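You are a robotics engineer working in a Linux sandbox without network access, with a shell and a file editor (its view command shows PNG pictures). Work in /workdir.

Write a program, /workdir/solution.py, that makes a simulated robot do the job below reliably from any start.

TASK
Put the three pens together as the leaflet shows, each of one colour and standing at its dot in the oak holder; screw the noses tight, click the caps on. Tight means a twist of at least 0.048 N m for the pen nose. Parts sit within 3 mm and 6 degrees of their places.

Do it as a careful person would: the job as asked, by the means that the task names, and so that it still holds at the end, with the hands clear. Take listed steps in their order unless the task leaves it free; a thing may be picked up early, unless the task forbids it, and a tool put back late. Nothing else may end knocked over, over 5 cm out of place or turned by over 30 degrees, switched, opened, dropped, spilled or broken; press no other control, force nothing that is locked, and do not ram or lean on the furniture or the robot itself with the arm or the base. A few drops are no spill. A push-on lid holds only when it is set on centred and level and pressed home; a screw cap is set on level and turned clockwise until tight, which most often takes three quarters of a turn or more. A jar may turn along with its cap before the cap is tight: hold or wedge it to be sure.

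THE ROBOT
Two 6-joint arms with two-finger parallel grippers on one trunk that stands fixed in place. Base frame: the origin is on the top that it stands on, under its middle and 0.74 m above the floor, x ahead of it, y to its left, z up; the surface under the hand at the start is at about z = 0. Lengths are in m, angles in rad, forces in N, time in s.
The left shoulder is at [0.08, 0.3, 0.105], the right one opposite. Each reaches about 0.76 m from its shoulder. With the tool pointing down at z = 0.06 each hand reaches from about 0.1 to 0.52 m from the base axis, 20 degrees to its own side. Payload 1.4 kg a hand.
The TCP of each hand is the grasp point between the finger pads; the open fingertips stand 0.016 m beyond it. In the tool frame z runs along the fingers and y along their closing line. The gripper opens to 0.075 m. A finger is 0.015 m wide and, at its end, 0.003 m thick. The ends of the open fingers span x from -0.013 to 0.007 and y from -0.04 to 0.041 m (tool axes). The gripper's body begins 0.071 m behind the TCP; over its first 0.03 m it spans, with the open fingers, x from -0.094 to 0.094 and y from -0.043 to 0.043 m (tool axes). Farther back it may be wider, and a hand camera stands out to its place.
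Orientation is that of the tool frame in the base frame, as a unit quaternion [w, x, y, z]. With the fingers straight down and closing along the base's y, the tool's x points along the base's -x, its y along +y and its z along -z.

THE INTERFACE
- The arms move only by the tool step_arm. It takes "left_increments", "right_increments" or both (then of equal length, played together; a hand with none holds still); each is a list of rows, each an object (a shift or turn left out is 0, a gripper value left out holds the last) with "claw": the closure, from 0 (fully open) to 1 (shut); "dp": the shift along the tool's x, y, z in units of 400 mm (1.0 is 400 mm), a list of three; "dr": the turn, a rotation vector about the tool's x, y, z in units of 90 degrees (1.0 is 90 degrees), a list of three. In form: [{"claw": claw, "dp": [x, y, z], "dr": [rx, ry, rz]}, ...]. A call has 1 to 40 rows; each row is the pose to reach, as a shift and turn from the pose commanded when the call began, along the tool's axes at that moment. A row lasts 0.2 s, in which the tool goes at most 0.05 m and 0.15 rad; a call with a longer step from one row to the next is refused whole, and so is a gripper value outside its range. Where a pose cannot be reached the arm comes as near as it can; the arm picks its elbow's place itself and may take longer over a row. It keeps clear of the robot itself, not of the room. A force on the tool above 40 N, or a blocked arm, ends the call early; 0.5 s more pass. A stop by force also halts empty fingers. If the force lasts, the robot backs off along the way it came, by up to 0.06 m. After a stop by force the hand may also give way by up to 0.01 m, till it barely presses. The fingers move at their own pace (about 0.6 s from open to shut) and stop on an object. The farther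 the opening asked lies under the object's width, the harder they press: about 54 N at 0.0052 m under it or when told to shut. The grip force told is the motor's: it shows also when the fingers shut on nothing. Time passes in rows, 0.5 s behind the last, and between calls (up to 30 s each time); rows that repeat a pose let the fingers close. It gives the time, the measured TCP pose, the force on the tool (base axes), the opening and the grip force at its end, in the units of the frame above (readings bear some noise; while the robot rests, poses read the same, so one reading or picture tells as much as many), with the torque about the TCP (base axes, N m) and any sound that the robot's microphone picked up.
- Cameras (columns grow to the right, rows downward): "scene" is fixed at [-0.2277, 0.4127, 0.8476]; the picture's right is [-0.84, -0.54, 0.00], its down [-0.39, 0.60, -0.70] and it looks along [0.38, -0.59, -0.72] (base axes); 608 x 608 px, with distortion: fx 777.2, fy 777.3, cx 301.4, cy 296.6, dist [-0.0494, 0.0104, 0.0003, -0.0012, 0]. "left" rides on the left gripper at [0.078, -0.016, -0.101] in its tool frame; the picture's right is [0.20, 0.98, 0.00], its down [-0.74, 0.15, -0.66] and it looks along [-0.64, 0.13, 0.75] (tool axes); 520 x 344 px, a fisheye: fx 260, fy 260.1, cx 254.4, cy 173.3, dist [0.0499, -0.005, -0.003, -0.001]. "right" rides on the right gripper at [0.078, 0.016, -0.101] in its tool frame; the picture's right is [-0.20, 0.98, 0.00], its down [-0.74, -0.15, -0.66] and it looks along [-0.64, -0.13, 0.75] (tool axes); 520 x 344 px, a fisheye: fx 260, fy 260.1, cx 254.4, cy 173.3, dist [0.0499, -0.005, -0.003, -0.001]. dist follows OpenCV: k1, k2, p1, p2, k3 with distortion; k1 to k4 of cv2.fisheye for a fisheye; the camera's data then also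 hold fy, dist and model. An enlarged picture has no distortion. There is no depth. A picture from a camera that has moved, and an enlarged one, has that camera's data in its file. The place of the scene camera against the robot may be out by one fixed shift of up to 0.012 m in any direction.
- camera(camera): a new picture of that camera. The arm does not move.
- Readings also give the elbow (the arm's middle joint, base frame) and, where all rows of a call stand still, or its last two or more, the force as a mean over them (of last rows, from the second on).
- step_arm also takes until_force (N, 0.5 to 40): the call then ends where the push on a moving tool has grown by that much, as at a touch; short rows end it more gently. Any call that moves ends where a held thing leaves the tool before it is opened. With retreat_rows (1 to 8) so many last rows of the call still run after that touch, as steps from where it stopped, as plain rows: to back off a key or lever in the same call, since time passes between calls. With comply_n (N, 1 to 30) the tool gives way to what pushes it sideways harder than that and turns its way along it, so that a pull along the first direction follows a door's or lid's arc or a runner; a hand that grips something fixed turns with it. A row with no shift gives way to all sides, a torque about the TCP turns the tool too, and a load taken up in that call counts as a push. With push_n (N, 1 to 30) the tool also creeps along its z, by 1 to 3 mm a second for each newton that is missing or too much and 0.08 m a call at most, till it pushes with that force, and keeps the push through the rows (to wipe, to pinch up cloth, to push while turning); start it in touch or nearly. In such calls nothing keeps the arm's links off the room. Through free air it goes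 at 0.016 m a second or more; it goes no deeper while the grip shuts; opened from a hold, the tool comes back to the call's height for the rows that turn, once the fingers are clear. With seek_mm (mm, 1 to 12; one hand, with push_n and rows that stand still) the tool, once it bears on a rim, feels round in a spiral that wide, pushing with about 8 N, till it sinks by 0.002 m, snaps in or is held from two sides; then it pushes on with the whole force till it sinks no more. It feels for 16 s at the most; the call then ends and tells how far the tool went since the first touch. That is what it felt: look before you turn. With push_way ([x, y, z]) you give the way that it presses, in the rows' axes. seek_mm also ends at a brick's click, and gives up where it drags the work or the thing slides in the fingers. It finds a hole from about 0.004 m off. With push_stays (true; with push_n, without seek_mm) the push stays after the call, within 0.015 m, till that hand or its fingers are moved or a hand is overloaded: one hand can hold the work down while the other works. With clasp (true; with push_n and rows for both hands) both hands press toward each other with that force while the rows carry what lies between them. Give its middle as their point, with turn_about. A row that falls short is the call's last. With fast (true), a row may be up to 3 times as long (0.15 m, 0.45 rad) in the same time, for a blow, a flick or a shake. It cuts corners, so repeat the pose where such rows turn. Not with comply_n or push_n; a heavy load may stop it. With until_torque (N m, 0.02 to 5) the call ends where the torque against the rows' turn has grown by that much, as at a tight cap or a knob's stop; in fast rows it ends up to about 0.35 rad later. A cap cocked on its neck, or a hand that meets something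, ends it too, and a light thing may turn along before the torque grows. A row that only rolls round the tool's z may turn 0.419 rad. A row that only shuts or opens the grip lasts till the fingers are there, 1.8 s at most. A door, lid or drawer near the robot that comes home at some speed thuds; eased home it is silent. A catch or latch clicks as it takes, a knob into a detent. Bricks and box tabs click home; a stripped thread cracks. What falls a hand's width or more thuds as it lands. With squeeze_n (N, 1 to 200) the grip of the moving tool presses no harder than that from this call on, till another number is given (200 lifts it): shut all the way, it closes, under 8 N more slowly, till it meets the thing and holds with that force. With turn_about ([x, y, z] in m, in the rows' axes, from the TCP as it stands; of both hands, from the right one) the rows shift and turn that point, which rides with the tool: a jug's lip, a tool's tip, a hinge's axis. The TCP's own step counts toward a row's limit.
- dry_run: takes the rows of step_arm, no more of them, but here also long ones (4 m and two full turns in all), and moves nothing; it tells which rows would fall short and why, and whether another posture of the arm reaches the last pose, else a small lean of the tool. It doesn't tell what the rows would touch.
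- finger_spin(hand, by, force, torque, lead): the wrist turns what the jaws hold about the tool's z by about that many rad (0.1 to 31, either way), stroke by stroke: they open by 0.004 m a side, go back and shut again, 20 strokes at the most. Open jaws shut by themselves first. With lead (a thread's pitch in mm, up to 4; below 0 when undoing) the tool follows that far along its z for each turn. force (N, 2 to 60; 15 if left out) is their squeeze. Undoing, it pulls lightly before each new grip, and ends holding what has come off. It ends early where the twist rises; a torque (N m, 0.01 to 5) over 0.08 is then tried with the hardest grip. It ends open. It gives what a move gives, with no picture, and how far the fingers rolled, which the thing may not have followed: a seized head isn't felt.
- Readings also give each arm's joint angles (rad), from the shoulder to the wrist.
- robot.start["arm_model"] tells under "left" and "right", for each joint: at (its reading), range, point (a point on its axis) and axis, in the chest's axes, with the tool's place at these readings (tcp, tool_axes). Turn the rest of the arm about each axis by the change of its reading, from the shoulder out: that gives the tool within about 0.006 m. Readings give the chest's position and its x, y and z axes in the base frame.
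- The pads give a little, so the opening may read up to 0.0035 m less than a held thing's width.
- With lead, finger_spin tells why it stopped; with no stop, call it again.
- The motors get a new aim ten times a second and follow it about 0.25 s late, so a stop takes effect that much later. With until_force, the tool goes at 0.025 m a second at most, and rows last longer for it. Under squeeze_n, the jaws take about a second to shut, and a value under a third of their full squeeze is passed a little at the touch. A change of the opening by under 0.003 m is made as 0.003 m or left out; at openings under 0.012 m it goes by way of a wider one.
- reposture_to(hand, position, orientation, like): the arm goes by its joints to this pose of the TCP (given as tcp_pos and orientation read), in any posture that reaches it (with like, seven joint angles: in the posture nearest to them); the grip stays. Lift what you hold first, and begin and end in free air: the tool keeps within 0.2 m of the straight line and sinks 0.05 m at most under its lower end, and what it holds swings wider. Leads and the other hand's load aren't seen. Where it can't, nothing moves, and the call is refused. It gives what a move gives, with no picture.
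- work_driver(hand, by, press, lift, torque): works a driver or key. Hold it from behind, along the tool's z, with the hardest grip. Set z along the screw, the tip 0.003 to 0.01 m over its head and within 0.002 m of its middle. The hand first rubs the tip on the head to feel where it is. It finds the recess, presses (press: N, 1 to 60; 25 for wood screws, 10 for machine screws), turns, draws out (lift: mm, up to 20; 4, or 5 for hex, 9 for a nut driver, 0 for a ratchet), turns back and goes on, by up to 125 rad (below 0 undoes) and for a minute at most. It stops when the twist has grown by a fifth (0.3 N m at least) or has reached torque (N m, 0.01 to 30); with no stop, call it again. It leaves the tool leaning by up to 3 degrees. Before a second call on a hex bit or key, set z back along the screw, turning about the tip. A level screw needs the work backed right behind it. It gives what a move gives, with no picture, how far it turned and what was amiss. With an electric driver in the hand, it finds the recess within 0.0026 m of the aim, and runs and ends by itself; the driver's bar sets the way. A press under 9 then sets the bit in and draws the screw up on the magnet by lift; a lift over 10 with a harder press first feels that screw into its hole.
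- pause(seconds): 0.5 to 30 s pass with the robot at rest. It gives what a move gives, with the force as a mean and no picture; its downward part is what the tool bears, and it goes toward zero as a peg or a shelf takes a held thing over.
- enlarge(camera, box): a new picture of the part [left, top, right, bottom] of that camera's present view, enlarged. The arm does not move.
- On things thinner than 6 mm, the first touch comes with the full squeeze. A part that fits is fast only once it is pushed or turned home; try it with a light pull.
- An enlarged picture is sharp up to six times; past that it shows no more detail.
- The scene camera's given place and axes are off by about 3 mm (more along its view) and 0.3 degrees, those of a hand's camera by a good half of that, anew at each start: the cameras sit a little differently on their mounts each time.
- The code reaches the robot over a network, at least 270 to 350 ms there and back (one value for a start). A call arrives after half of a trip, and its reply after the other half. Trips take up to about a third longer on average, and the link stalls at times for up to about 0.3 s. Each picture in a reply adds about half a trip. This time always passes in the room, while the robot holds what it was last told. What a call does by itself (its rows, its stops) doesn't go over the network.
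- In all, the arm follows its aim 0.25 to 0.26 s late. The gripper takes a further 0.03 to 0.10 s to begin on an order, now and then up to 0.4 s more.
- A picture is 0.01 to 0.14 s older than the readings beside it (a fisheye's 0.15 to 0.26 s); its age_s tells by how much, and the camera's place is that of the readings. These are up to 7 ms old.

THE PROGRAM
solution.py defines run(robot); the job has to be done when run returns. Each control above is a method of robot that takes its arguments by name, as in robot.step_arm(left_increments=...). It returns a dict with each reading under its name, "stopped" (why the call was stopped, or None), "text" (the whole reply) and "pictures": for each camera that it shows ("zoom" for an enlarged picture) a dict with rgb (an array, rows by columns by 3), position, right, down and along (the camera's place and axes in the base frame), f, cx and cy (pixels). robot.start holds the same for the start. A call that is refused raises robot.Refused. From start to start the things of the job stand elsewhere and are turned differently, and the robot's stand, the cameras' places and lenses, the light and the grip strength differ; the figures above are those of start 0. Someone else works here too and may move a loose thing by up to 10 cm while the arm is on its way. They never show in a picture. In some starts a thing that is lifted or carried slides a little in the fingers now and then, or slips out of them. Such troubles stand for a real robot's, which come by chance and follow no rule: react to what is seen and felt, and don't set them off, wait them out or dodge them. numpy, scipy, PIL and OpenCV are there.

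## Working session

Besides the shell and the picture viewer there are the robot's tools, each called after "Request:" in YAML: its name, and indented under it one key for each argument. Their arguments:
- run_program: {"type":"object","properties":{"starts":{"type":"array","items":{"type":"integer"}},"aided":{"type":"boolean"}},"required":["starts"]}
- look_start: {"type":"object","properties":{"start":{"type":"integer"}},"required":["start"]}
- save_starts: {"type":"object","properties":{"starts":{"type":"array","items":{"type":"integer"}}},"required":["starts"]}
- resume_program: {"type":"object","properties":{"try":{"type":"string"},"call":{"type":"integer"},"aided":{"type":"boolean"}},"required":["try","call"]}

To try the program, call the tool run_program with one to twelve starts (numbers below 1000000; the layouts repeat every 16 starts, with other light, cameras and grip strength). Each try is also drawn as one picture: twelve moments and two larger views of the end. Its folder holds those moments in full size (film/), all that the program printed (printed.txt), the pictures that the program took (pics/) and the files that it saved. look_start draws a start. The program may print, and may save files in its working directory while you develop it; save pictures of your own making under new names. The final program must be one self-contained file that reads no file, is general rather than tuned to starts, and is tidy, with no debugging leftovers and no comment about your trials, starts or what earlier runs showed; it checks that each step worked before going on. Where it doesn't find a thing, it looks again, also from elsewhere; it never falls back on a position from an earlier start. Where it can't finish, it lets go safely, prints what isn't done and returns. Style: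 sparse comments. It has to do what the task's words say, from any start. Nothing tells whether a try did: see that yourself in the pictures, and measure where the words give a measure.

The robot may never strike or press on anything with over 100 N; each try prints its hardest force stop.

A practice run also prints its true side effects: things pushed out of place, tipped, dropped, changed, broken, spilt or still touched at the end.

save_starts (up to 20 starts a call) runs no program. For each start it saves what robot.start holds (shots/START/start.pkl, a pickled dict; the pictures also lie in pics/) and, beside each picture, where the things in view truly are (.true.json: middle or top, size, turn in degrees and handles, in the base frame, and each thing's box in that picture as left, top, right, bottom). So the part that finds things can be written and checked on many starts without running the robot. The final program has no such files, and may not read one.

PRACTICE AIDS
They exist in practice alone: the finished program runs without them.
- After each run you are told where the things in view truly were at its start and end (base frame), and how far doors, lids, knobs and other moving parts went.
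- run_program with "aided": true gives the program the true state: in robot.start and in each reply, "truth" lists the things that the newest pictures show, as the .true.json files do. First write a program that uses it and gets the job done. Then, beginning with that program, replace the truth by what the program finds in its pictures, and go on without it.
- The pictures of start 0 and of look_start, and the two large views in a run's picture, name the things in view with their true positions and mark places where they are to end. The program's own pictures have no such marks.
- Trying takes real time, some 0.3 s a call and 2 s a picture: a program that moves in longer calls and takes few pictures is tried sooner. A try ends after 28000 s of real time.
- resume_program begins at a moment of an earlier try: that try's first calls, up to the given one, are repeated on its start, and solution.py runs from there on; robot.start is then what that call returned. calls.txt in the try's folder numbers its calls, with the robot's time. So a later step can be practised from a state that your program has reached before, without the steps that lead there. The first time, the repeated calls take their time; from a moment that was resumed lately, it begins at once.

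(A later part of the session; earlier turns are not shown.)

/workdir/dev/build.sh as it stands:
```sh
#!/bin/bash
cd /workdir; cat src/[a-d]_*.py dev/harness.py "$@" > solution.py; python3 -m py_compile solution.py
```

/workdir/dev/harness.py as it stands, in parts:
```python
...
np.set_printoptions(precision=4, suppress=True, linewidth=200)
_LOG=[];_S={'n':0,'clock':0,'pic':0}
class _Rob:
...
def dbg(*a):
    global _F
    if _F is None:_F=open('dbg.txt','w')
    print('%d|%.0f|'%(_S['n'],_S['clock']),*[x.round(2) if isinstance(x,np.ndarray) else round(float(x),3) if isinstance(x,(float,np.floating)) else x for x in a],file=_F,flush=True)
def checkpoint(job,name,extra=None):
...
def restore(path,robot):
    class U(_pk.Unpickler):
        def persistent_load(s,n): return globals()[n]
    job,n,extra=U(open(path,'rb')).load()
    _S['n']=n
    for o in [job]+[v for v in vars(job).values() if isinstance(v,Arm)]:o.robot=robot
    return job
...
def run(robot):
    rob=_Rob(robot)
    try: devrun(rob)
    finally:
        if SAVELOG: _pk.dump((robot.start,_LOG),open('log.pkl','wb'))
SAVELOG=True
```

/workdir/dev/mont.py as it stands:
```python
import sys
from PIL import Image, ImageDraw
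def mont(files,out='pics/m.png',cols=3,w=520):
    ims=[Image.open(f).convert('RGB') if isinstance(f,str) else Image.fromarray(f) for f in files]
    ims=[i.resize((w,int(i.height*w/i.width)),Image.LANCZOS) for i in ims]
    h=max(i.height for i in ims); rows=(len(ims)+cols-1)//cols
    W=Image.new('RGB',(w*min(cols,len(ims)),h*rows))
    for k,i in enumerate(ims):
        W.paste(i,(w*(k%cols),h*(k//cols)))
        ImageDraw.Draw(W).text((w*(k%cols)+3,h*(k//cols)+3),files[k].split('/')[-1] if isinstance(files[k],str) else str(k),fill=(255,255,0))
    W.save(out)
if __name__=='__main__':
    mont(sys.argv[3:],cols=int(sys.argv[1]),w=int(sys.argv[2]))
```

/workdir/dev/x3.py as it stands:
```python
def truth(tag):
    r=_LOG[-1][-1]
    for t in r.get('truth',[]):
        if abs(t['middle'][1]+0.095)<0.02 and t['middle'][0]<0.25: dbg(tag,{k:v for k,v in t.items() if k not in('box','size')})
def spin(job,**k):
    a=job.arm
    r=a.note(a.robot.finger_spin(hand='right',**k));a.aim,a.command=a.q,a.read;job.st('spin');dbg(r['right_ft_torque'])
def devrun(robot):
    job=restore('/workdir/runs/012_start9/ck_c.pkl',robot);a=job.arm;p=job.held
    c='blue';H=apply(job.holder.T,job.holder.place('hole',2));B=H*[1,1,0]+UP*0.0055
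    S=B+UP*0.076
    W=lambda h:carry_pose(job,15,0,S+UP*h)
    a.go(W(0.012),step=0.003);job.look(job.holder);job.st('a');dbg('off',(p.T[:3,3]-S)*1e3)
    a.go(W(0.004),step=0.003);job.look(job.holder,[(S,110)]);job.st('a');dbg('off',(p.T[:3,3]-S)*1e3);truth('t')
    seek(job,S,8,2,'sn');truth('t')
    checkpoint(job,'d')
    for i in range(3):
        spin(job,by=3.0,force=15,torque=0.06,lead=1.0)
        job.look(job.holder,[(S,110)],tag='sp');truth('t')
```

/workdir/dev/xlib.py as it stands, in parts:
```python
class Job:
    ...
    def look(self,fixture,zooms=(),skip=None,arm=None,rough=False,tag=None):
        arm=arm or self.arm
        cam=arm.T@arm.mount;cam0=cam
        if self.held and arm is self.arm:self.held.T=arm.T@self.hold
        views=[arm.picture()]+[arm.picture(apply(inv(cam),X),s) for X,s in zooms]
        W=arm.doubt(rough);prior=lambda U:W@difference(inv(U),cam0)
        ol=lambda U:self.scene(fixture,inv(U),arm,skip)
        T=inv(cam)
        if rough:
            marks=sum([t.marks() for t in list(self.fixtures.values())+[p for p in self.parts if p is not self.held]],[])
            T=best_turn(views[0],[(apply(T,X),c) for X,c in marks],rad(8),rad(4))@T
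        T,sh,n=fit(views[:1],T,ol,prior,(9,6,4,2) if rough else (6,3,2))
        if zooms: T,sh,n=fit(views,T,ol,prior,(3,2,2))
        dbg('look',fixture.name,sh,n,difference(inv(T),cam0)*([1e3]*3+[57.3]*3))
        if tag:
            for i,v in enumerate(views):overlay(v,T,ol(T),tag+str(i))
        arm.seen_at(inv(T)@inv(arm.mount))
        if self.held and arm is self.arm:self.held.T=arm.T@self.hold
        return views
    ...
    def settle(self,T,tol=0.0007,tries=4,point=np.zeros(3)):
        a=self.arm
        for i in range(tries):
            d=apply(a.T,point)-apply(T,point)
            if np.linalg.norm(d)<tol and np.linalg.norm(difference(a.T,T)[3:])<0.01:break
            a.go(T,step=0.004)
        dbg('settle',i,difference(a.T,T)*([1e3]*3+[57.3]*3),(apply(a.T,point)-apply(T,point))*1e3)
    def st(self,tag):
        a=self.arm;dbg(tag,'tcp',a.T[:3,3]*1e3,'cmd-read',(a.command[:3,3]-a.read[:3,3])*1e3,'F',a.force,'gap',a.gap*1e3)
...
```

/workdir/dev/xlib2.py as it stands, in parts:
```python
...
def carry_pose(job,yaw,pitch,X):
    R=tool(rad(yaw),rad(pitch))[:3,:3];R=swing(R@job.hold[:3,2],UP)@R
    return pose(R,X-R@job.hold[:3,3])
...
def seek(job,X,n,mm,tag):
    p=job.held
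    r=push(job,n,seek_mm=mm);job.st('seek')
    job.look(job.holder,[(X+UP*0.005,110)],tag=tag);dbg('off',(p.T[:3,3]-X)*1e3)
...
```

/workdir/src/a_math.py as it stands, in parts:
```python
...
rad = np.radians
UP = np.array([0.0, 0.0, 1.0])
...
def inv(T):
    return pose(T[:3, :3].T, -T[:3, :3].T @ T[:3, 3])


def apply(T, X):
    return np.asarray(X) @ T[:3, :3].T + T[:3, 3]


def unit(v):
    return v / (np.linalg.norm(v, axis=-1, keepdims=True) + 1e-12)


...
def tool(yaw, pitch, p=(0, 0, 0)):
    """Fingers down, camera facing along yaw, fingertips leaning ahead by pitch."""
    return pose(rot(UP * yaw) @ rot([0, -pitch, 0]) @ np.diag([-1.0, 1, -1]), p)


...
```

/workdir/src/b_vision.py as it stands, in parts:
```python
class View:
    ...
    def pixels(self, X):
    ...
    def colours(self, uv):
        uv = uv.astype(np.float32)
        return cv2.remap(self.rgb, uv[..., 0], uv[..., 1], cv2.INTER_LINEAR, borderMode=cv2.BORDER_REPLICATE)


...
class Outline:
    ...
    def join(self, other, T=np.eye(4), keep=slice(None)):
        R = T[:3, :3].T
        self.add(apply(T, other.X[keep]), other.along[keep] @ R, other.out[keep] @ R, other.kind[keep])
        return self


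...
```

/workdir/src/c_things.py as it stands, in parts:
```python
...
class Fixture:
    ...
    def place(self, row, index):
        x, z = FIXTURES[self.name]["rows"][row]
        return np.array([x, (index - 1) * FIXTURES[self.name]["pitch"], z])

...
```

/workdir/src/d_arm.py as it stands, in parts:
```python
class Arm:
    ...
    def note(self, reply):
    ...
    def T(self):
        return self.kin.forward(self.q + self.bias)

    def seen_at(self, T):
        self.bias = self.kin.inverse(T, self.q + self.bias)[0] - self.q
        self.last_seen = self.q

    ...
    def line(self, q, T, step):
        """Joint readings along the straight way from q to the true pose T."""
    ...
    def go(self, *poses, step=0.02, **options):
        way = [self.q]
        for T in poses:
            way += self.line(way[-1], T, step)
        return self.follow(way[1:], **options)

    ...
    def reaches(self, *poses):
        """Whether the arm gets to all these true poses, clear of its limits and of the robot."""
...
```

```bash
cd /workdir; d=$(ls -d runs/* | tail -1); cut -c1-420 $d/dbg.txt; ls $d | grep ov_ | tr '\n' ' '
```

```text
89|164| look holder 0.917 265 [-0.23  0.31  0.4   0.03 -0.1  -0.11]
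89|164| a tcp [193.32 -94.24 115.5 ] cmd-read [-1.72 -0.48 -3.48] F [1.9 1.9 1.9] gap 10.9
89|164| off [-0.12  0.67 13.3 ]
92|167| look holder 0.803 293 [-0.56  0.29 -0.22 -0.01  0.09  0.06]
92|167| a tcp [193.12 -94.87 105.94] cmd-read [-0.67 -1.33 -6.51] F [0.1 0.5 2.3] gap 10.9
92|167| off [-0.35 -0.01  3.75]
```

```bash
cd /workdir; python3 - <<'E'
import pickle
s,l=pickle.load(open('runs/013_start9/log.pkl','rb'))
for t in l[-1][-1]['truth'][:4]:print(t)
E
```

```text
{'name': 'pen barrel', 'centre': [0.193, -0.095, 0.044], 'size': [0.013, 0.013, 0.076], 'yaw': -142.0, 'tilt': 0, 'foot_top_z': [0.006, 0.082]}
{'name': 'pen refill', 'centre': [0.193, -0.094, 0.062], 'size': [0.006, 0.006, 0.104], 'yaw': -144.0, 'tilt': 1, 'foot_top_z': [0.01, 0.114]}
{'name': 'pen barrel', 'centre': [0.217, 0.025, 0.043], 'size': [0.013, 0.013, 0.076], 'yaw': -90.0, 'tilt': 0, 'foot_top_z': [0.005, 0.081]}
{'name': 'pen refill', 'centre': [0.153, 0.075, 0.057], 'size': [0.006, 0.006, 0.104], 'yaw': -90.0, 'tilt': 0, 'foot_top_z': [0.005, 0.109]}
```

```bash
cd /workdir; python3 - <<'E'
s=open('dev/x3.py').read()
s=s.replace("if abs(t['middle'][1]+0.095)<0.02 and t['middle'][0]<0.25: dbg(tag,{k:v for k,v in t.items() if k not in('box','size')})","if abs(t['centre'][1]+0.095)<0.02 and t['centre'][0]<0.25: dbg('   ',*[v for k,v in t.items() if k not in('box','size')])")
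open('dev/x3.py','w').write(s)
E
bash dev/build.sh dev/xlib.py dev/xlib2.py dev/x3.py
```

```text
(no output)
```

Request:
resume_program:
  try: "012_start9"
  call: 87
  aided: true

```text
start 9: the program ran to its end; ended at 290 s after 17 calls; force stops 0; side effects: pn barrel blue is still touched; pn nose blue is still touched; picture: runs/014_start9/film.png
truly, at the start (base frame, m): pen barrel middle [0.217, 0.075, 0.043], turned -90.0 degrees; pen refill middle [0.153, 0.025, 0.057], turned -90.0 degrees; pen barrel middle [0.217, 0.025, 0.043], turned -90.0 degrees; pen refill middle [0.153, 0.075, 0.057], turned -90.0 degrees; pen barrel middle [0.217, 0.125, 0.043], turned -90.0 degrees; pen refill middle [0.153, 0.125, 0.057], turned -90.0 degrees; pen nose middle [0.153, -0.445, 0.03], turned -90.0 degrees; pen cap middle [0.218, -0.395, 0.042], turned -90.0 degrees; pen nose middle [0.153, -0.345, 0.03], turned -90.0 degrees; pen cap middle [0.218, -0.345, 0.042], turned -90.0 degrees; pen nose middle [0.153, -0.395, 0.03], turned -90.0 degrees; pen cap middle [0.218, -0.445, 0.042], turned -90.0 degrees; leaflet middle [0.475, -0.056, 0.133], turned -97.0 degrees; magazine file middle [0.475, -0.68, 0.155], turned -92.0 degrees
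truly, at the end (base frame, m): pen barrel middle [0.194, -0.095, 0.044], turned -158.0 degrees; pen barrel middle [0.217, 0.025, 0.043], turned -90.0 degrees; pen refill middle [0.153, 0.075, 0.057], turned -90.0 degrees; pen barrel middle [0.217, 0.125, 0.043], turned -90.0 degrees; pen refill middle [0.153, 0.125, 0.057], turned -90.0 degrees; pen nose middle [0.199, -0.093, 0.1], turned -109.0 degrees; pen nose middle [0.153, -0.345, 0.03], turned -90.0 degrees; pen nose middle [0.153, -0.395, 0.03], turned -90.0 degrees; leaflet middle [0.475, -0.056, 0.133], turned -97.0 degrees
```

```bash
cd /workdir; d=$(ls -d runs/* | tail -1); cut -c1-420 $d/dbg.txt; ls $d | grep ov_ | tr '\n' ' '
```

```text
89|164| look holder 0.913 264 [-0.32  0.47  0.47  0.07 -0.09 -0.1 ]
89|164| a tcp [193.31 -94.3  115.56] cmd-read [-1.82 -0.18 -3.48] F [1.3 2.4 2.3] gap 10.9
89|164| off [-0.14  0.62 13.37]
92|167| look holder 0.811 296 [-0.44  0.09 -0.36 -0.04  0.06  0.08]
92|167| a tcp [192.89 -95.46 105.4 ] cmd-read [-0.2  -0.87 -5.99] F [0.3 0.6 2.5] gap 10.9
92|167| off [-0.61 -0.61  3.21]
92|167|     pen barrel [0.193, -0.095, 0.044] -142.0 0 [0.006, 0.082]
92|167|     pen nose [0.191, -0.094, 0.102] -15.0 2 [0.084, 0.12]
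93|186|   <step_arm> None ['the right tool went since the first touch: [-0.0008, 0.0003, -0.0001]']
93|186| seek tcp [191.45 -94.89 102.54] cmd-read [0. 0. 0.] F [1.8 0.7 7.5] gap 10.9
95|186| look holder 0.761 274 [ 0.07  0.03  0.11 -0.03 -0.07 -0.08]
95|186| off [-1.73  0.03  0.55]
95|186|     pen barrel [0.193, -0.094, 0.044] -142.0 1 [0.006, 0.082]
95|186|     pen nose [0.19, -0.094, 0.1] -14.0 2 [0.081, 0.118]
95|186| CHECKPOINT d call 95
96|224|   <finger_spin> the twist at the wrist rose to the torque asked for ['fingers rolled: 0.105', 'strokes: 2', 'stopped: the twist at the wrist rose to the torque asked for']
96|224| spin tcp [192.03 -94.56 106.48] cmd-read [0. 0. 0.] F [-1.1 -1.4 -0.3] gap 74.9
96|224| [-0.01, 0.0, -0.03]
98|224| look holder 0.827 301 [-0.36  0.04 -0.46 -0.03 -0.02  0.04]
98|224|     pen barrel [0.193, -0.095, 0.044] -149.0 0 [0.006, 0.082]
98|224|     pen nose [0.191, -0.094, 0.1] -23.0 1 [0.082, 0.118]
99|264|   <finger_spin> the arm has no room for the strokes ['fingers rolled: 1.431', 'strokes: 5', 'stopped: the arm has no room for the strokes']
99|264| spin tcp [200.25 -93.34 102.74] cmd-read [0. 0. 0.] F [3.2 1.8 2.5] gap 11.5
99|264| [-0.01, -0.07, 0.05]
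101|264| look holder 0.511 143 [-1.81 -0.35  1.25  0.29 -0.67 -0.59]
101|264|     pen barrel [0.194, -0.094, 0.044] -158.0 3 [0.006, 0.083]
101|264|     pen nose [0.199, -0.093, 0.101] -111.0 1 [0.083, 0.119]
102|289|   <finger_spin> the arm has no room for the strokes ['fingers rolled: 0.052', 'strokes: 3', 'stopped: the arm has no room for the strokes']
102|289| spin tcp [200.38 -96.77  95.83] cmd-read [0. 0. 0.] F [1.8 2.2 1.2] gap 13.1
102|289| [0.02, -0.1, 0.03]
104|289| look holder 0.649 181 [-2.23  0.65  0.07  0.02  0.03  0.52]
104|289|     pen barrel [0.194, -0.095, 0.044] -158.0 3 [0.006, 0.083]
104|289|     pen nose [0.199, -0.093, 0.1] -109.0 2 [0.082, 0.118]
ov_0095_sn0.jpg ov_0095_sn1.jpg ov_0098_sp0.jpg ov_0098_sp1.jpg ov_0101_sp0.jpg ov_0101_sp1.jpg ov_0104_sp0.jpg ov_0104_sp1.jpg 
```

```bash
cd /workdir; d=runs/014_start9; python3 dev/mont.py 4 480 $d/ov_0095_sn1.jpg $d/ov_0098_sp1.jpg $d/ov_0101_sp1.jpg $d/ov_0104_sp1.jpg; python3 - <<'E'
import pickle
s,l=pickle.load(open('runs/014_start9/log.pkl','rb'))
for n,name,k,r in l:
    if name in('finger_spin','step_arm'):print(n,name,r['right_joint angles'],r['right_tcp_pos'],r['right_orientation'],[x for x in r['text'].split('\n') if 'allow' in x])
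print(s.get('arm_model',{}).get('right'))
import pickle
s=pickle.load(open('shots/9/start.pkl','rb'));print(s['arm_model']['right']['range'])
E
```

```text
88 step_arm [0.89, 0.04, 0.0, 1.812, 1.311, 1.585, 0.613] [0.1941, -0.098, 0.1187] [-0.003, -0.138, 0.99, -0.012] ["right joints allow a turn about the tool's z of: [1.396, -2.793]"]
90 step_arm [0.888, 0.042, 0.0, 1.85, 1.272, 1.587, 0.602] [0.1943, -0.0992, 0.109] [-0.004, -0.143, 0.99, -0.013] ["right joints allow a turn about the tool's z of: [1.396, -2.793]"]
93 step_arm [0.892, 0.031, 0.0, 1.869, 1.253, 1.581, 0.599] [0.1929, -0.0986, 0.1061] [-0.001, -0.146, 0.989, -0.008] ["right joints allow a turn about the tool's z of: [1.396, -2.793]"]
96 finger_spin [0.876, 0.031, 0.0, 1.857, 1.279, 1.581, 0.712] [0.1931, -0.0982, 0.1098] [-0.005, -0.082, 0.997, -0.013] []
99 finger_spin [0.801, -0.129, 0.0, 2.019, 1.281, 1.576, 1.88] [0.2004, -0.0966, 0.1059] [-0.001, 0.514, 0.858, -0.015] []
102 finger_spin [0.792, -0.126, 0.0, 2.047, 1.283, 1.567, 2.044] [0.2018, -0.0997, 0.098] [-0.007, 0.586, 0.81, -0.031] []
{'at': [-1.03289, 0.03944, 0.0, 1.79769, 1.29835, 1.57935, -1.01665], 'range': [[-2.58309, 3.01942], [-1.53589, 2.05949], [0.0, 0.0], [0.03491, 3.05433], [-1.53589, 1.53589], [0.03491, 3.10669], [-2.05949, 2.05949]], 'point': [[0.06, -0.3, -0.0409], [0.0703, -0.3172, 0.0], [0.0703, -0.3172, 0.0], [0.0756, -0.3261, 0.2638], [0.2048, -0.5426, 0.2572], [0.2253, -0.577, 0.1835], [0.2049, -0.5434, 0.1479]], 'axis': [[0.0, 0.0, 1.0], [0.8588, 0.5124, 0.0], [0.0, 0.0, 0.0], [0.8588, 0.5124, 0.0], [0.8588, 0.5124, 0.0], [-0.5124, 0.8587, -0.0061], [-0.0043, -0.0097, -0.9999]], 'slides': [False, False, False, False, False, False, False], 'tcp': [0.1603, -0.5439, 0.0171], 'tool_axes': [[-0.9999, 0.0162, 0.0041], [0.0162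, 0.9998, -0.0098], [-0.0043, -0.0097, -0.9999]]}
[[-2.58309, 3.01942], [-1.53589, 2.05949], [0.0, 0.0], [0.03491, 3.05433], [-1.53589, 1.53589], [0.03491, 3.10669], [-2.05949, 2.05949]]
```

View /workdir/pics/m.png

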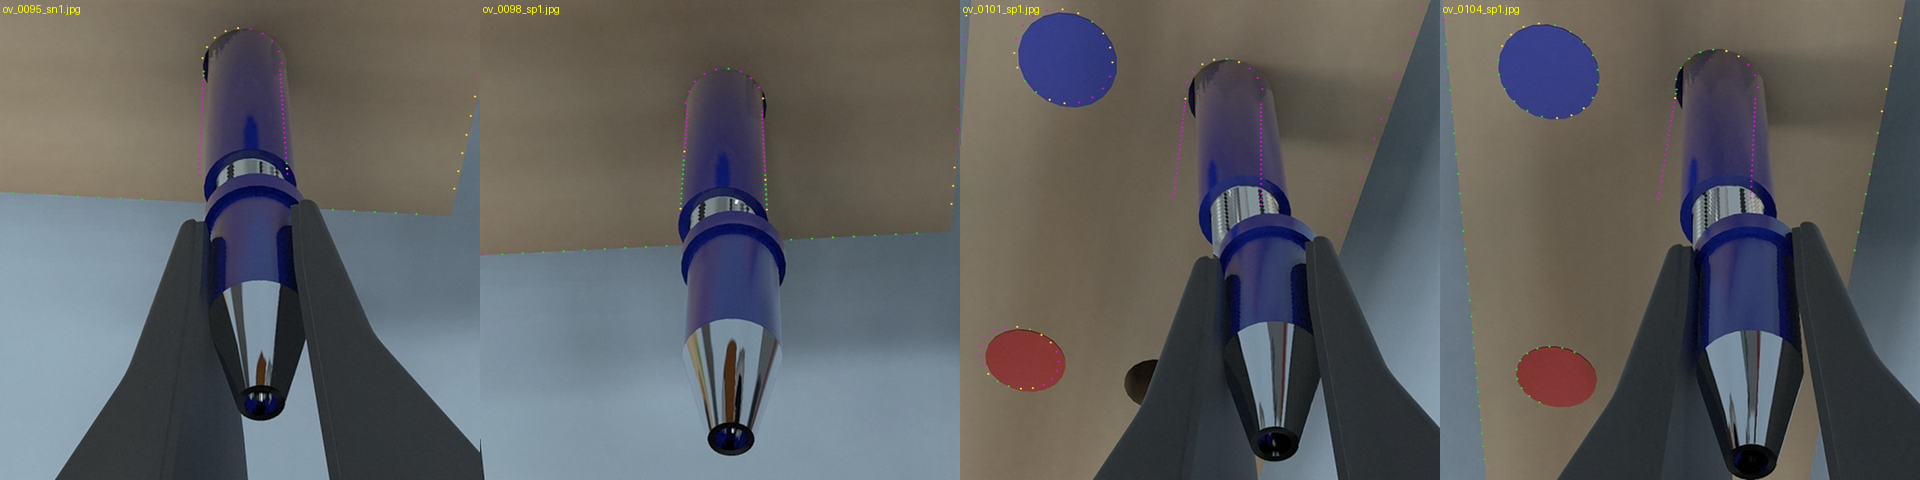

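```bash
cd /workdir; cat >> dev/xlib2.py <<'E'
def truth(y=-0.095):
    r=_LOG[-1][-1]
    for t in r.get('truth',[]):
        if abs(t['centre'][1]-y)<0.02 and t['centre'][0]<0.25: dbg('   ',*[v for k,v in t.items() if k not in('box','size')])
def spin(job,**k):
    a=job.arm
    r=a.note(a.robot.finger_spin(hand='right',**k));a.aim,a.command=a.q,a.read;job.st('spin');dbg(r['right_ft_torque'])
E
cat > dev/x3.py <<'E'
def devrun(robot):
    job=restore('/workdir/runs/012_start9/ck_c.pkl',robot);a=job.arm;p=job.held
    c='blue';H=apply(job.holder.T,job.holder.place('hole',2));B=H*[1,1,0]+UP*0.006
    S=B+UP*0.076
    W=lambda h:carry_pose(job,45,0,S+UP*h+[0.001,0,0])
    a.go(W(0.034),step=0.003);job.look(job.holder)
    a.go(W(0.014),step=0.003);job.look(job.holder);job.st('a');dbg('off',(p.T[:3,3]-S)*1e3)
    a.go(W(-0.004),step=0.002);job.look(job.holder,[(S,80)],tag='a');job.st('a');dbg('off',(p.T[:3,3]-S)*1e3);truth()
    seek(job,S,8,5,'sn');truth()
    checkpoint(job,'d')
E
bash dev/build.sh dev/xlib.py dev/xlib2.py dev/x3.py
```

```text
(no output)
```

Request:
resume_program:
  try: "012_start9"
  call: 87
  aided: true

```text
start 9: the program ran to its end; ended at 190 s after 10 calls; force stops 0; side effects: pn nose blue is still touched; picture: runs/015_start9/film.png
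truly, at the start (base frame, m): pen barrel middle [0.217, 0.075, 0.043], turned -90.0 degrees; pen refill middle [0.153, 0.025, 0.057], turned -90.0 degrees; pen barrel middle [0.217, 0.025, 0.043], turned -90.0 degrees; pen refill middle [0.153, 0.075, 0.057], turned -90.0 degrees; pen barrel middle [0.217, 0.125, 0.043], turned -90.0 degrees; pen refill middle [0.153, 0.125, 0.057], turned -90.0 degrees; pen nose middle [0.153, -0.445, 0.03], turned -90.0 degrees; pen cap middle [0.218, -0.395, 0.042], turned -90.0 degrees; pen nose middle [0.153, -0.345, 0.03], turned -90.0 degrees; pen cap middle [0.218, -0.345, 0.042], turned -90.0 degrees; pen nose middle [0.153, -0.395, 0.03], turned -90.0 degrees; pen cap middle [0.218, -0.445, 0.042], turned -90.0 degrees; leaflet middle [0.475, -0.056, 0.133], turned -97.0 degrees; magazine file middle [0.475, -0.68, 0.155], turned -92.0 degrees
truly, at the end (base frame, m): pen barrel middle [0.194, -0.094, 0.044], turned -143.0 degrees; pen barrel middle [0.217, 0.025, 0.043], turned -90.0 degrees; pen refill middle [0.153, 0.075, 0.057], turned -90.0 degrees; pen barrel middle [0.217, 0.125, 0.043], turned -90.0 degrees; pen refill middle [0.153, 0.125, 0.057], turned -90.0 degrees; pen nose middle [0.195, -0.093, 0.099], turned 15.0 degrees; pen nose middle [0.153, -0.345, 0.03], turned -90.0 degrees; pen cap middle [0.218, -0.345, 0.042], turned -90.0 degrees; leaflet middle [0.475, -0.056, 0.133], turned -97.0 degrees
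```

```bash
cd /workdir; d=$(ls -d runs/* | tail -1); cut -c1-320 $d/dbg.txt; python3 dev/mont.py 2 600 $d/ov_*1.jpg
```

```text
89|164| look holder 0.924 194 [-0.18  1.33 -0.05 -0.04 -0.23 -0.19]
91|167| look holder 0.917 198 [-0.66  0.21  0.01 -0.06  0.1   0.1 ]
91|167| a tcp [194.09 -94.73 116.13] cmd-read [-0.48 -0.87 -6.23] F [ 0.  -0.5  1.3] gap 10.9
91|167| off [ 0.77 -0.15 13.44]
94|171| look holder 0.734 210 [-0.38  0.    0.27 -0.03 -0.01  0.04]
94|171| a tcp [193.49 -95.29 102.79] cmd-read [ -0.08  -0.6  -10.27] F [1.3 2.5 8.1] gap 10.9
94|171| off [ 0.12 -0.79  0.1 ]
94|171|     pen barrel [0.193, -0.095, 0.044] -142.0 0 [0.006, 0.082]
94|171|     pen nose [0.191, -0.094, 0.1] 15.0 2 [0.081, 0.118]
95|189|   <step_arm> None ['the right tool went since the first touch: [0.0028, 0.0018, -0.0001]']
95|189| seek tcp [196.92 -93.68 102.5 ] cmd-read [0. 0. 0.] F [-3.2 -0.3 10.5] gap 10.9
97|189| look holder 0.747 222 [-0.29  0.11 -0.24 -0.03  0.1  -0.04]
97|189| off [ 2.58  0.61 -0.54]
97|189|     pen barrel [0.194, -0.094, 0.044] -143.0 3 [0.005, 0.082]
97|189|     pen nose [0.194, -0.093, 0.1] 15.0 1 [0.081, 0.118]
97|189| CHECKPOINT d call 97
```

View /workdir/pics/m.png

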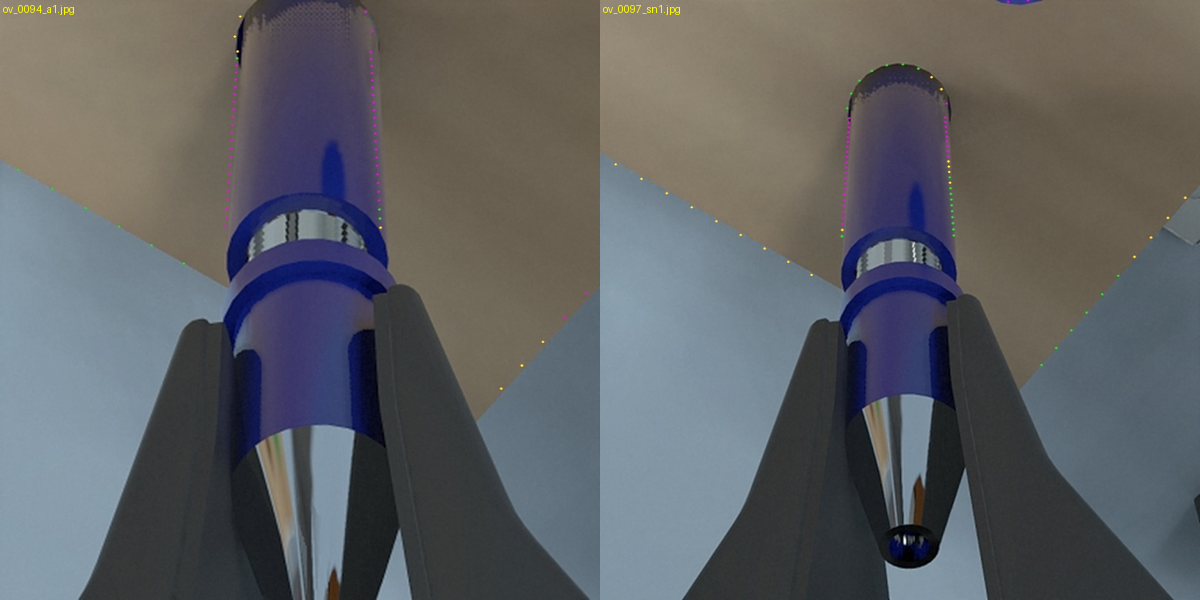

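```bash
cd /workdir; python3 - <<'E'
s=open('dev/xlib.py').read()
s=s.replace("        arm.seen_at(inv(T)@inv(arm.mount))\n","        arm.seen_at(inv(T)@inv(arm.mount));_VIEWS.append((_S['n'],arm.side,[dict(vars(v),rgb=v.rgb.astype(np.uint8)) for v in views],inv(T),arm.T,getattr(self,'hold',None)))\n")
open('dev/xlib.py','w').write(s)
s=open('dev/harness.py').read()
s=s.replace("_LOG=[];","_LOG=[];_VIEWS=[];").replace("        if SAVELOG:","        _pk.dump(_VIEWS,open('views.pkl','wb'))\n        if SAVELOG:")
open('dev/harness.py','w').write(s)
E
cat > dev/x3.py <<'E'
def devrun(robot):
    job=restore('/workdir/runs/012_start9/ck_c.pkl',robot);a=job.arm;p=job.held;l=job.left;l.last_seen=l.q
    c='blue';H=apply(job.holder.T,job.holder.place('hole',2));B=H*[1,1,0]+UP*0.006
    S=B+UP*0.076
    L=tool(rad(-85),rad(35),[0.19,0.055,0.14]);dbg(l.reaches(L))
    l.go(tool(rad(-30),rad(15),[0.35,0.2,0.16]),L);job.look(job.holder,arm=l,rough=True,tag='l')
    W=lambda h,d:carry_pose(job,0,0,S+UP*h+[d,0,0])
    a.go(W(0.034,0),step=0.003);job.look(job.holder,rough=True)
    checkpoint(job,'d')
    for d in (0.001,0.002,0.0015,0.0005,0.0025):
        a.go(W(0.008,d),step=0.003);job.look(job.holder);job.settle(W(0.008,d),0.0004);
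        a.go(W(-0.003,d),step=0.002,learn=False);job.look(job.holder,[(S,86)],tag='a');job.st('a');dbg('off',(p.T[:3,3]-S)*1e3);truth()
        job.look(job.holder,[(S,86)],arm=l,tag='l')
        if p.T[2,3]<S[2]-0.002:break
    checkpoint(job,'e')
E
bash dev/build.sh dev/xlib.py dev/xlib2.py dev/x3.py
```

```text
(no output)
```

Request:
resume_program:
  try: "012_start9"
  call: 87
  aided: true

```text
start 9: the program crashed; ended at 194 s after 21 calls; force stops 1, the hardest at 43 N; side effects: pn nose blue is still touched; picture: runs/016_start9/film.png
truly, at the start (base frame, m): pen barrel middle [0.217, 0.075, 0.043], turned -90.0 degrees; pen refill middle [0.153, 0.025, 0.057], turned -90.0 degrees; pen barrel middle [0.217, 0.025, 0.043], turned -90.0 degrees; pen refill middle [0.153, 0.075, 0.057], turned -90.0 degrees; pen barrel middle [0.217, 0.125, 0.043], turned -90.0 degrees; pen refill middle [0.153, 0.125, 0.057], turned -90.0 degrees; pen nose middle [0.153, -0.445, 0.03], turned -90.0 degrees; pen cap middle [0.218, -0.395, 0.042], turned -90.0 degrees; pen nose middle [0.153, -0.345, 0.03], turned -90.0 degrees; pen cap middle [0.218, -0.345, 0.042], turned -90.0 degrees; pen nose middle [0.153, -0.395, 0.03], turned -90.0 degrees; pen cap middle [0.218, -0.445, 0.042], turned -90.0 degrees; leaflet middle [0.475, -0.056, 0.133], turned -97.0 degrees; magazine file middle [0.475, -0.68, 0.155], turned -92.0 degrees
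truly, at the end (base frame, m): pen barrel middle [0.193, -0.094, 0.044], turned -142.0 degrees; pen refill middle [0.194, -0.094, 0.062], turned -144.0 degrees; pen barrel middle [0.217, 0.025, 0.043], turned -90.0 degrees; pen refill middle [0.153, 0.075, 0.057], turned -90.0 degrees; pen barrel middle [0.217, 0.125, 0.043], turned -90.0 degrees; pen refill middle [0.153, 0.125, 0.057], turned -90.0 degrees; pen nose middle [0.19, -0.091, 0.121], turned -30.0 degrees; pen cap middle [0.218, -0.395, 0.042], turned -90.0 degrees; pen nose middle [0.153, -0.345, 0.03], turned -90.0 degrees; pen cap middle [0.218, -0.345, 0.042], turned -90.0 degrees; pen nose middle [0.153, -0.395, 0.03], turned -90.0 degrees; pen cap middle [0.218, -0.445, 0.042], turned -90.0 degrees; leaflet middle [0.475, -0.056, 0.133], turned -97.0 degrees
Traceback (most recent call last):
  File "solution.py", line 590, in run
    try: devrun(rob)
         ~~~~~~^^^^^
  File "solution.py", line 739, in devrun
    a.go(W(0.008,d),step=0.003);job.look(job.holder);job.settle(W(0.008,d),0.0004);
                                                     ~~~~~~~~~~^^^^^^^^^^^^^^^^^^^
  File "solution.py", line 656, in settle
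    a.go(T,step=0.004)
    ~~~~^^^^^^^^^^^^^^
  File "solution.py", line 497, in go
    return self.follow(way[1:], **options)
           ~~~~~~~~~~~^^^^^^^^^^^^^^^^^^^^
  File "solution.py", line 484, in follow
    reply = self.play([*aims, aims[-1], aims[-1]], gap, **options)
  File "solution.py", line 457, in play
    reply = self.note(self.robot.step_arm(**{self.side + "_increments": self.rows(some, gap)}, **options))
                      ~~~~~~~~~~~~~~~~~~~^^^^^^^^^^^^^^^^^^^^^^^^^^^^^^^^^^^^^^^^^^^^^^^^^^^^^^^^^^^^^^^^
  File "solution.py", line 542, in g
    r=f(**k)
Refused: row 1 steps farther than a row can; nothing moved
```

```bash
cd /workdir; d=$(ls -d runs/* | tail -1); cut -c1-320 $d/dbg.txt | grep -v look; python3 dev/mont.py 4 450 $d/ov_*1.jpg
```

```text
88|0| True
92|169| CHECKPOINT d call 92
98|181| settle 3 [-5.26  1.65  8.45  1.06  1.41  0.02] [-5.26  1.65  8.45]
101|184| a tcp [192.43 -91.06 122.01] cmd-read [  9.38 -14.06 -56.  ] F [ 1.8  1.3 40.1] gap 10.9
101|184| off [-0.96  4.9  19.34]
101|184|     pen barrel [0.193, -0.094, 0.044] -142.0 1 [0.006, 0.082]
101|184|     pen refill [0.194, -0.093, 0.062] -144.0 1 [0.01, 0.114]
101|184|     pen nose [0.191, -0.09, 0.121] -30.0 3 [0.103, 0.139]
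107|194|   <step_arm> stopped in row 6 (right hand): the force on the tool passed its limit at 43 N (the readings are from after the stop); the commanded pose is now the measured one ['stops so far: 1, the hardest at 43 N', 'stopped in row 6 (right hand): the force on the tool passed its limit at 43 N (the readings are
```

View /workdir/pics/m.png

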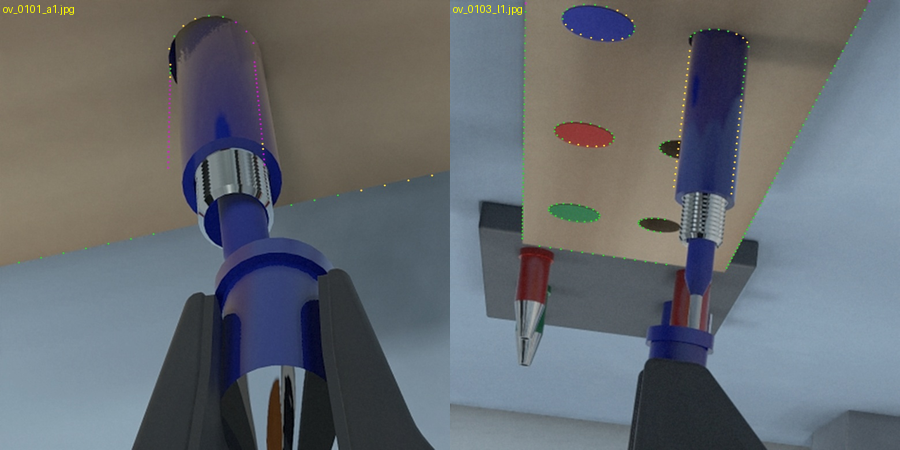

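```bash
cd /workdir; d=runs/016_start9; cut -c1-120 $d/dbg.txt | head -8; python3 - <<'E'
import pickle
import numpy as np
s,l=pickle.load(open('runs/016_start9/log.pkl','rb'))
for n,name,k,r in l:
    if name in('step_arm',) and 'right_increments' in k:print(n,len(k['right_increments']),np.round(np.array(k['right_increments'][-1]['dp'])*400,1),r['right_joint angles'],r['right_tcp_pos'],r['right_wrist_force'])
E
```

```text
88|0| True
90|166| look holder 0.922 248 [ 4.62 -2.63 -1.78 -0.1  -1.85 -2.37]
92|169| look holder 0.924 266 [-3.05  1.2  -0.98 -0.23 -0.58  0.12]
92|169| CHECKPOINT d call 92
94|172| look holder 0.917 264 [-0.47  0.01  0.73  0.09  0.06 -0.12]
98|181| settle 3 [-5.26  1.65  8.45  1.06  1.41  0.02] [-5.26  1.65  8.45]
101|184| look holder 0.784 280 [ 0.4   0.19  2.66  0.49 -0.45 -0.26]
101|184| a tcp [192.43 -91.06 122.01] cmd-read [  9.38 -14.06 -56.  ] F [ 1.8  1.3 40.1] gap 10.9
91 5 [ 1.7 -0.8  1.6] [0.864, 0.012, 0.0, 1.754, 1.4, 1.585, 0.84] [0.1929, -0.0975, 0.1402] [2.7, 3.3, 1.6]
93 11 [-3.9 -1.8 32.4] [0.841, 0.002, 0.0, 1.822, 1.333, 1.546, 0.827] [0.1922, -0.097, 0.1269] [0.6, 1.9, 14.4]
95 6 [-2.2 -2.   6.3] [0.843, 0.0, 0.0, 1.824, 1.33, 1.545, 0.82] [0.1924, -0.097, 0.1266] [1.2, 1.2, 19.8]
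96 6 [-2.2 -1.4  7.7] [0.843, 0.002, 0.0, 1.824, 1.33, 1.546, 0.822] [0.1923, -0.0972, 0.1263] [1.2, 0.5, 21.6]
97 6 [-2.4 -0.4  7.9] [0.843, 0.005, 0.0, 1.829, 1.326, 1.548, 0.822] [0.1921, -0.0979, 0.1242] [0.6, -0.2, 26.2]
98 5 [-1.  -1.4  5.4] [0.843, 0.012, 0.0, 1.831, 1.325, 1.548, 0.822] [0.1921, -0.0976, 0.1222] [1.1, 0.3, 27.9]
99 13 [-0.1 -1.4 15.3] [0.841, -0.003, 0.0, 1.845, 1.3, 1.548, 0.822] [0.1942, -0.0961, 0.1218] [1.8, 1.3, 40.1]
104 7 [-0.4 -1.4 -7.8] [0.838, -0.002, 0.0, 1.843, 1.3, 1.548, 0.813] [0.1947, -0.0966, 0.122] [-3.6, -2.7, 32.3]
106 6 [ 0.4 -0.7  5.6] [0.841, -0.002, 0.0, 1.843, 1.3, 1.55, 0.815] [0.1942, -0.0962, 0.1218] [-1.9, -3.2, 36.7]
107 6 [-1.4 -4.1  8.4] [0.838, -0.016, 0.0, 1.838, 1.309, 1.543, 0.815] [0.1937, -0.0965, 0.1268] [-0.4, -1.4, 5.0]
```

```bash
cd /workdir; cat > dev/off.py <<'E'
import sys,pickle,glob
exec(''.join(open('/workdir/'+f).read() for f in sorted(glob.glob('src/[a-d]_*.py'))))
np.set_printoptions(precision=2,suppress=True,linewidth=200)
sys.path.insert(0,'dev');from mont import mont
def views(run):
    out=[]
    for n,side,vs,cam,T,hold in pickle.load(open(glob.glob('runs/%s*/views.pkl'%run)[0],'rb')):
        V=[]
        for d in vs:
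            v=object.__new__(View);v.__dict__.update(d);v.rgb=v.rgb.astype(np.float32);V.append(v)
        out.append((n,side,V,cam,T,hold))
    return out
def rect(v,cam,O,xs,zs,k=20):
    """picture resampled on the vertical plane through O facing the camera"""
    e=unit(np.cross(UP,cam[:3,3]-O))
    x,z=np.meshgrid(np.arange(*xs,1/k),np.arange(zs[1],zs[0],-1/k))
    P=O*[1,1,0]+x[...,None]*1e-3*e+z[...,None]*1e-3*UP
    im=np.clip(255*(v.colours(v.pixels(apply(inv(cam),P)))/255)**0.7,0,255).astype(np.uint8).copy()
    for a in range(int(xs[0]),int(xs[1])):
        u=int((a-xs[0])*k);cv2.line(im,(u,0),(u,14 if a%5==0 else 6),(255,255,0))
    for a in range(int(zs[0]),int(zs[1])):
        u=int((zs[1]-a)*k);cv2.line(im,(0,u),(14 if a%5==0 else 6,u),(255,255,0))
        if a%5==0:cv2.putText(im,str(a),(16,u+4),0,0.4,(255,255,0))
    return im
E
python3 - <<'E'
exec(open('dev/off.py').read())
V=views('016')
ims=[]
for n,side,vs,cam,T,hold in V:
    if len(vs)>1:
        print(n,side,cam[:3,3],vs[1].rgb.shape,vs[1].f)
        ims.append(rect(vs[1],cam,np.array([0.193,-0.095,0.08]),(-15,15),(55,115),k=18))
mont(ims,cols=2,w=540)
E
```

```text
101 right [ 0.11 -0.08  0.22] (520, 520, 3) [1497.4 1497.4]
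103 left [0.17 0.17 0.17] (520, 520, 3) [1522.8 1522.8]
```

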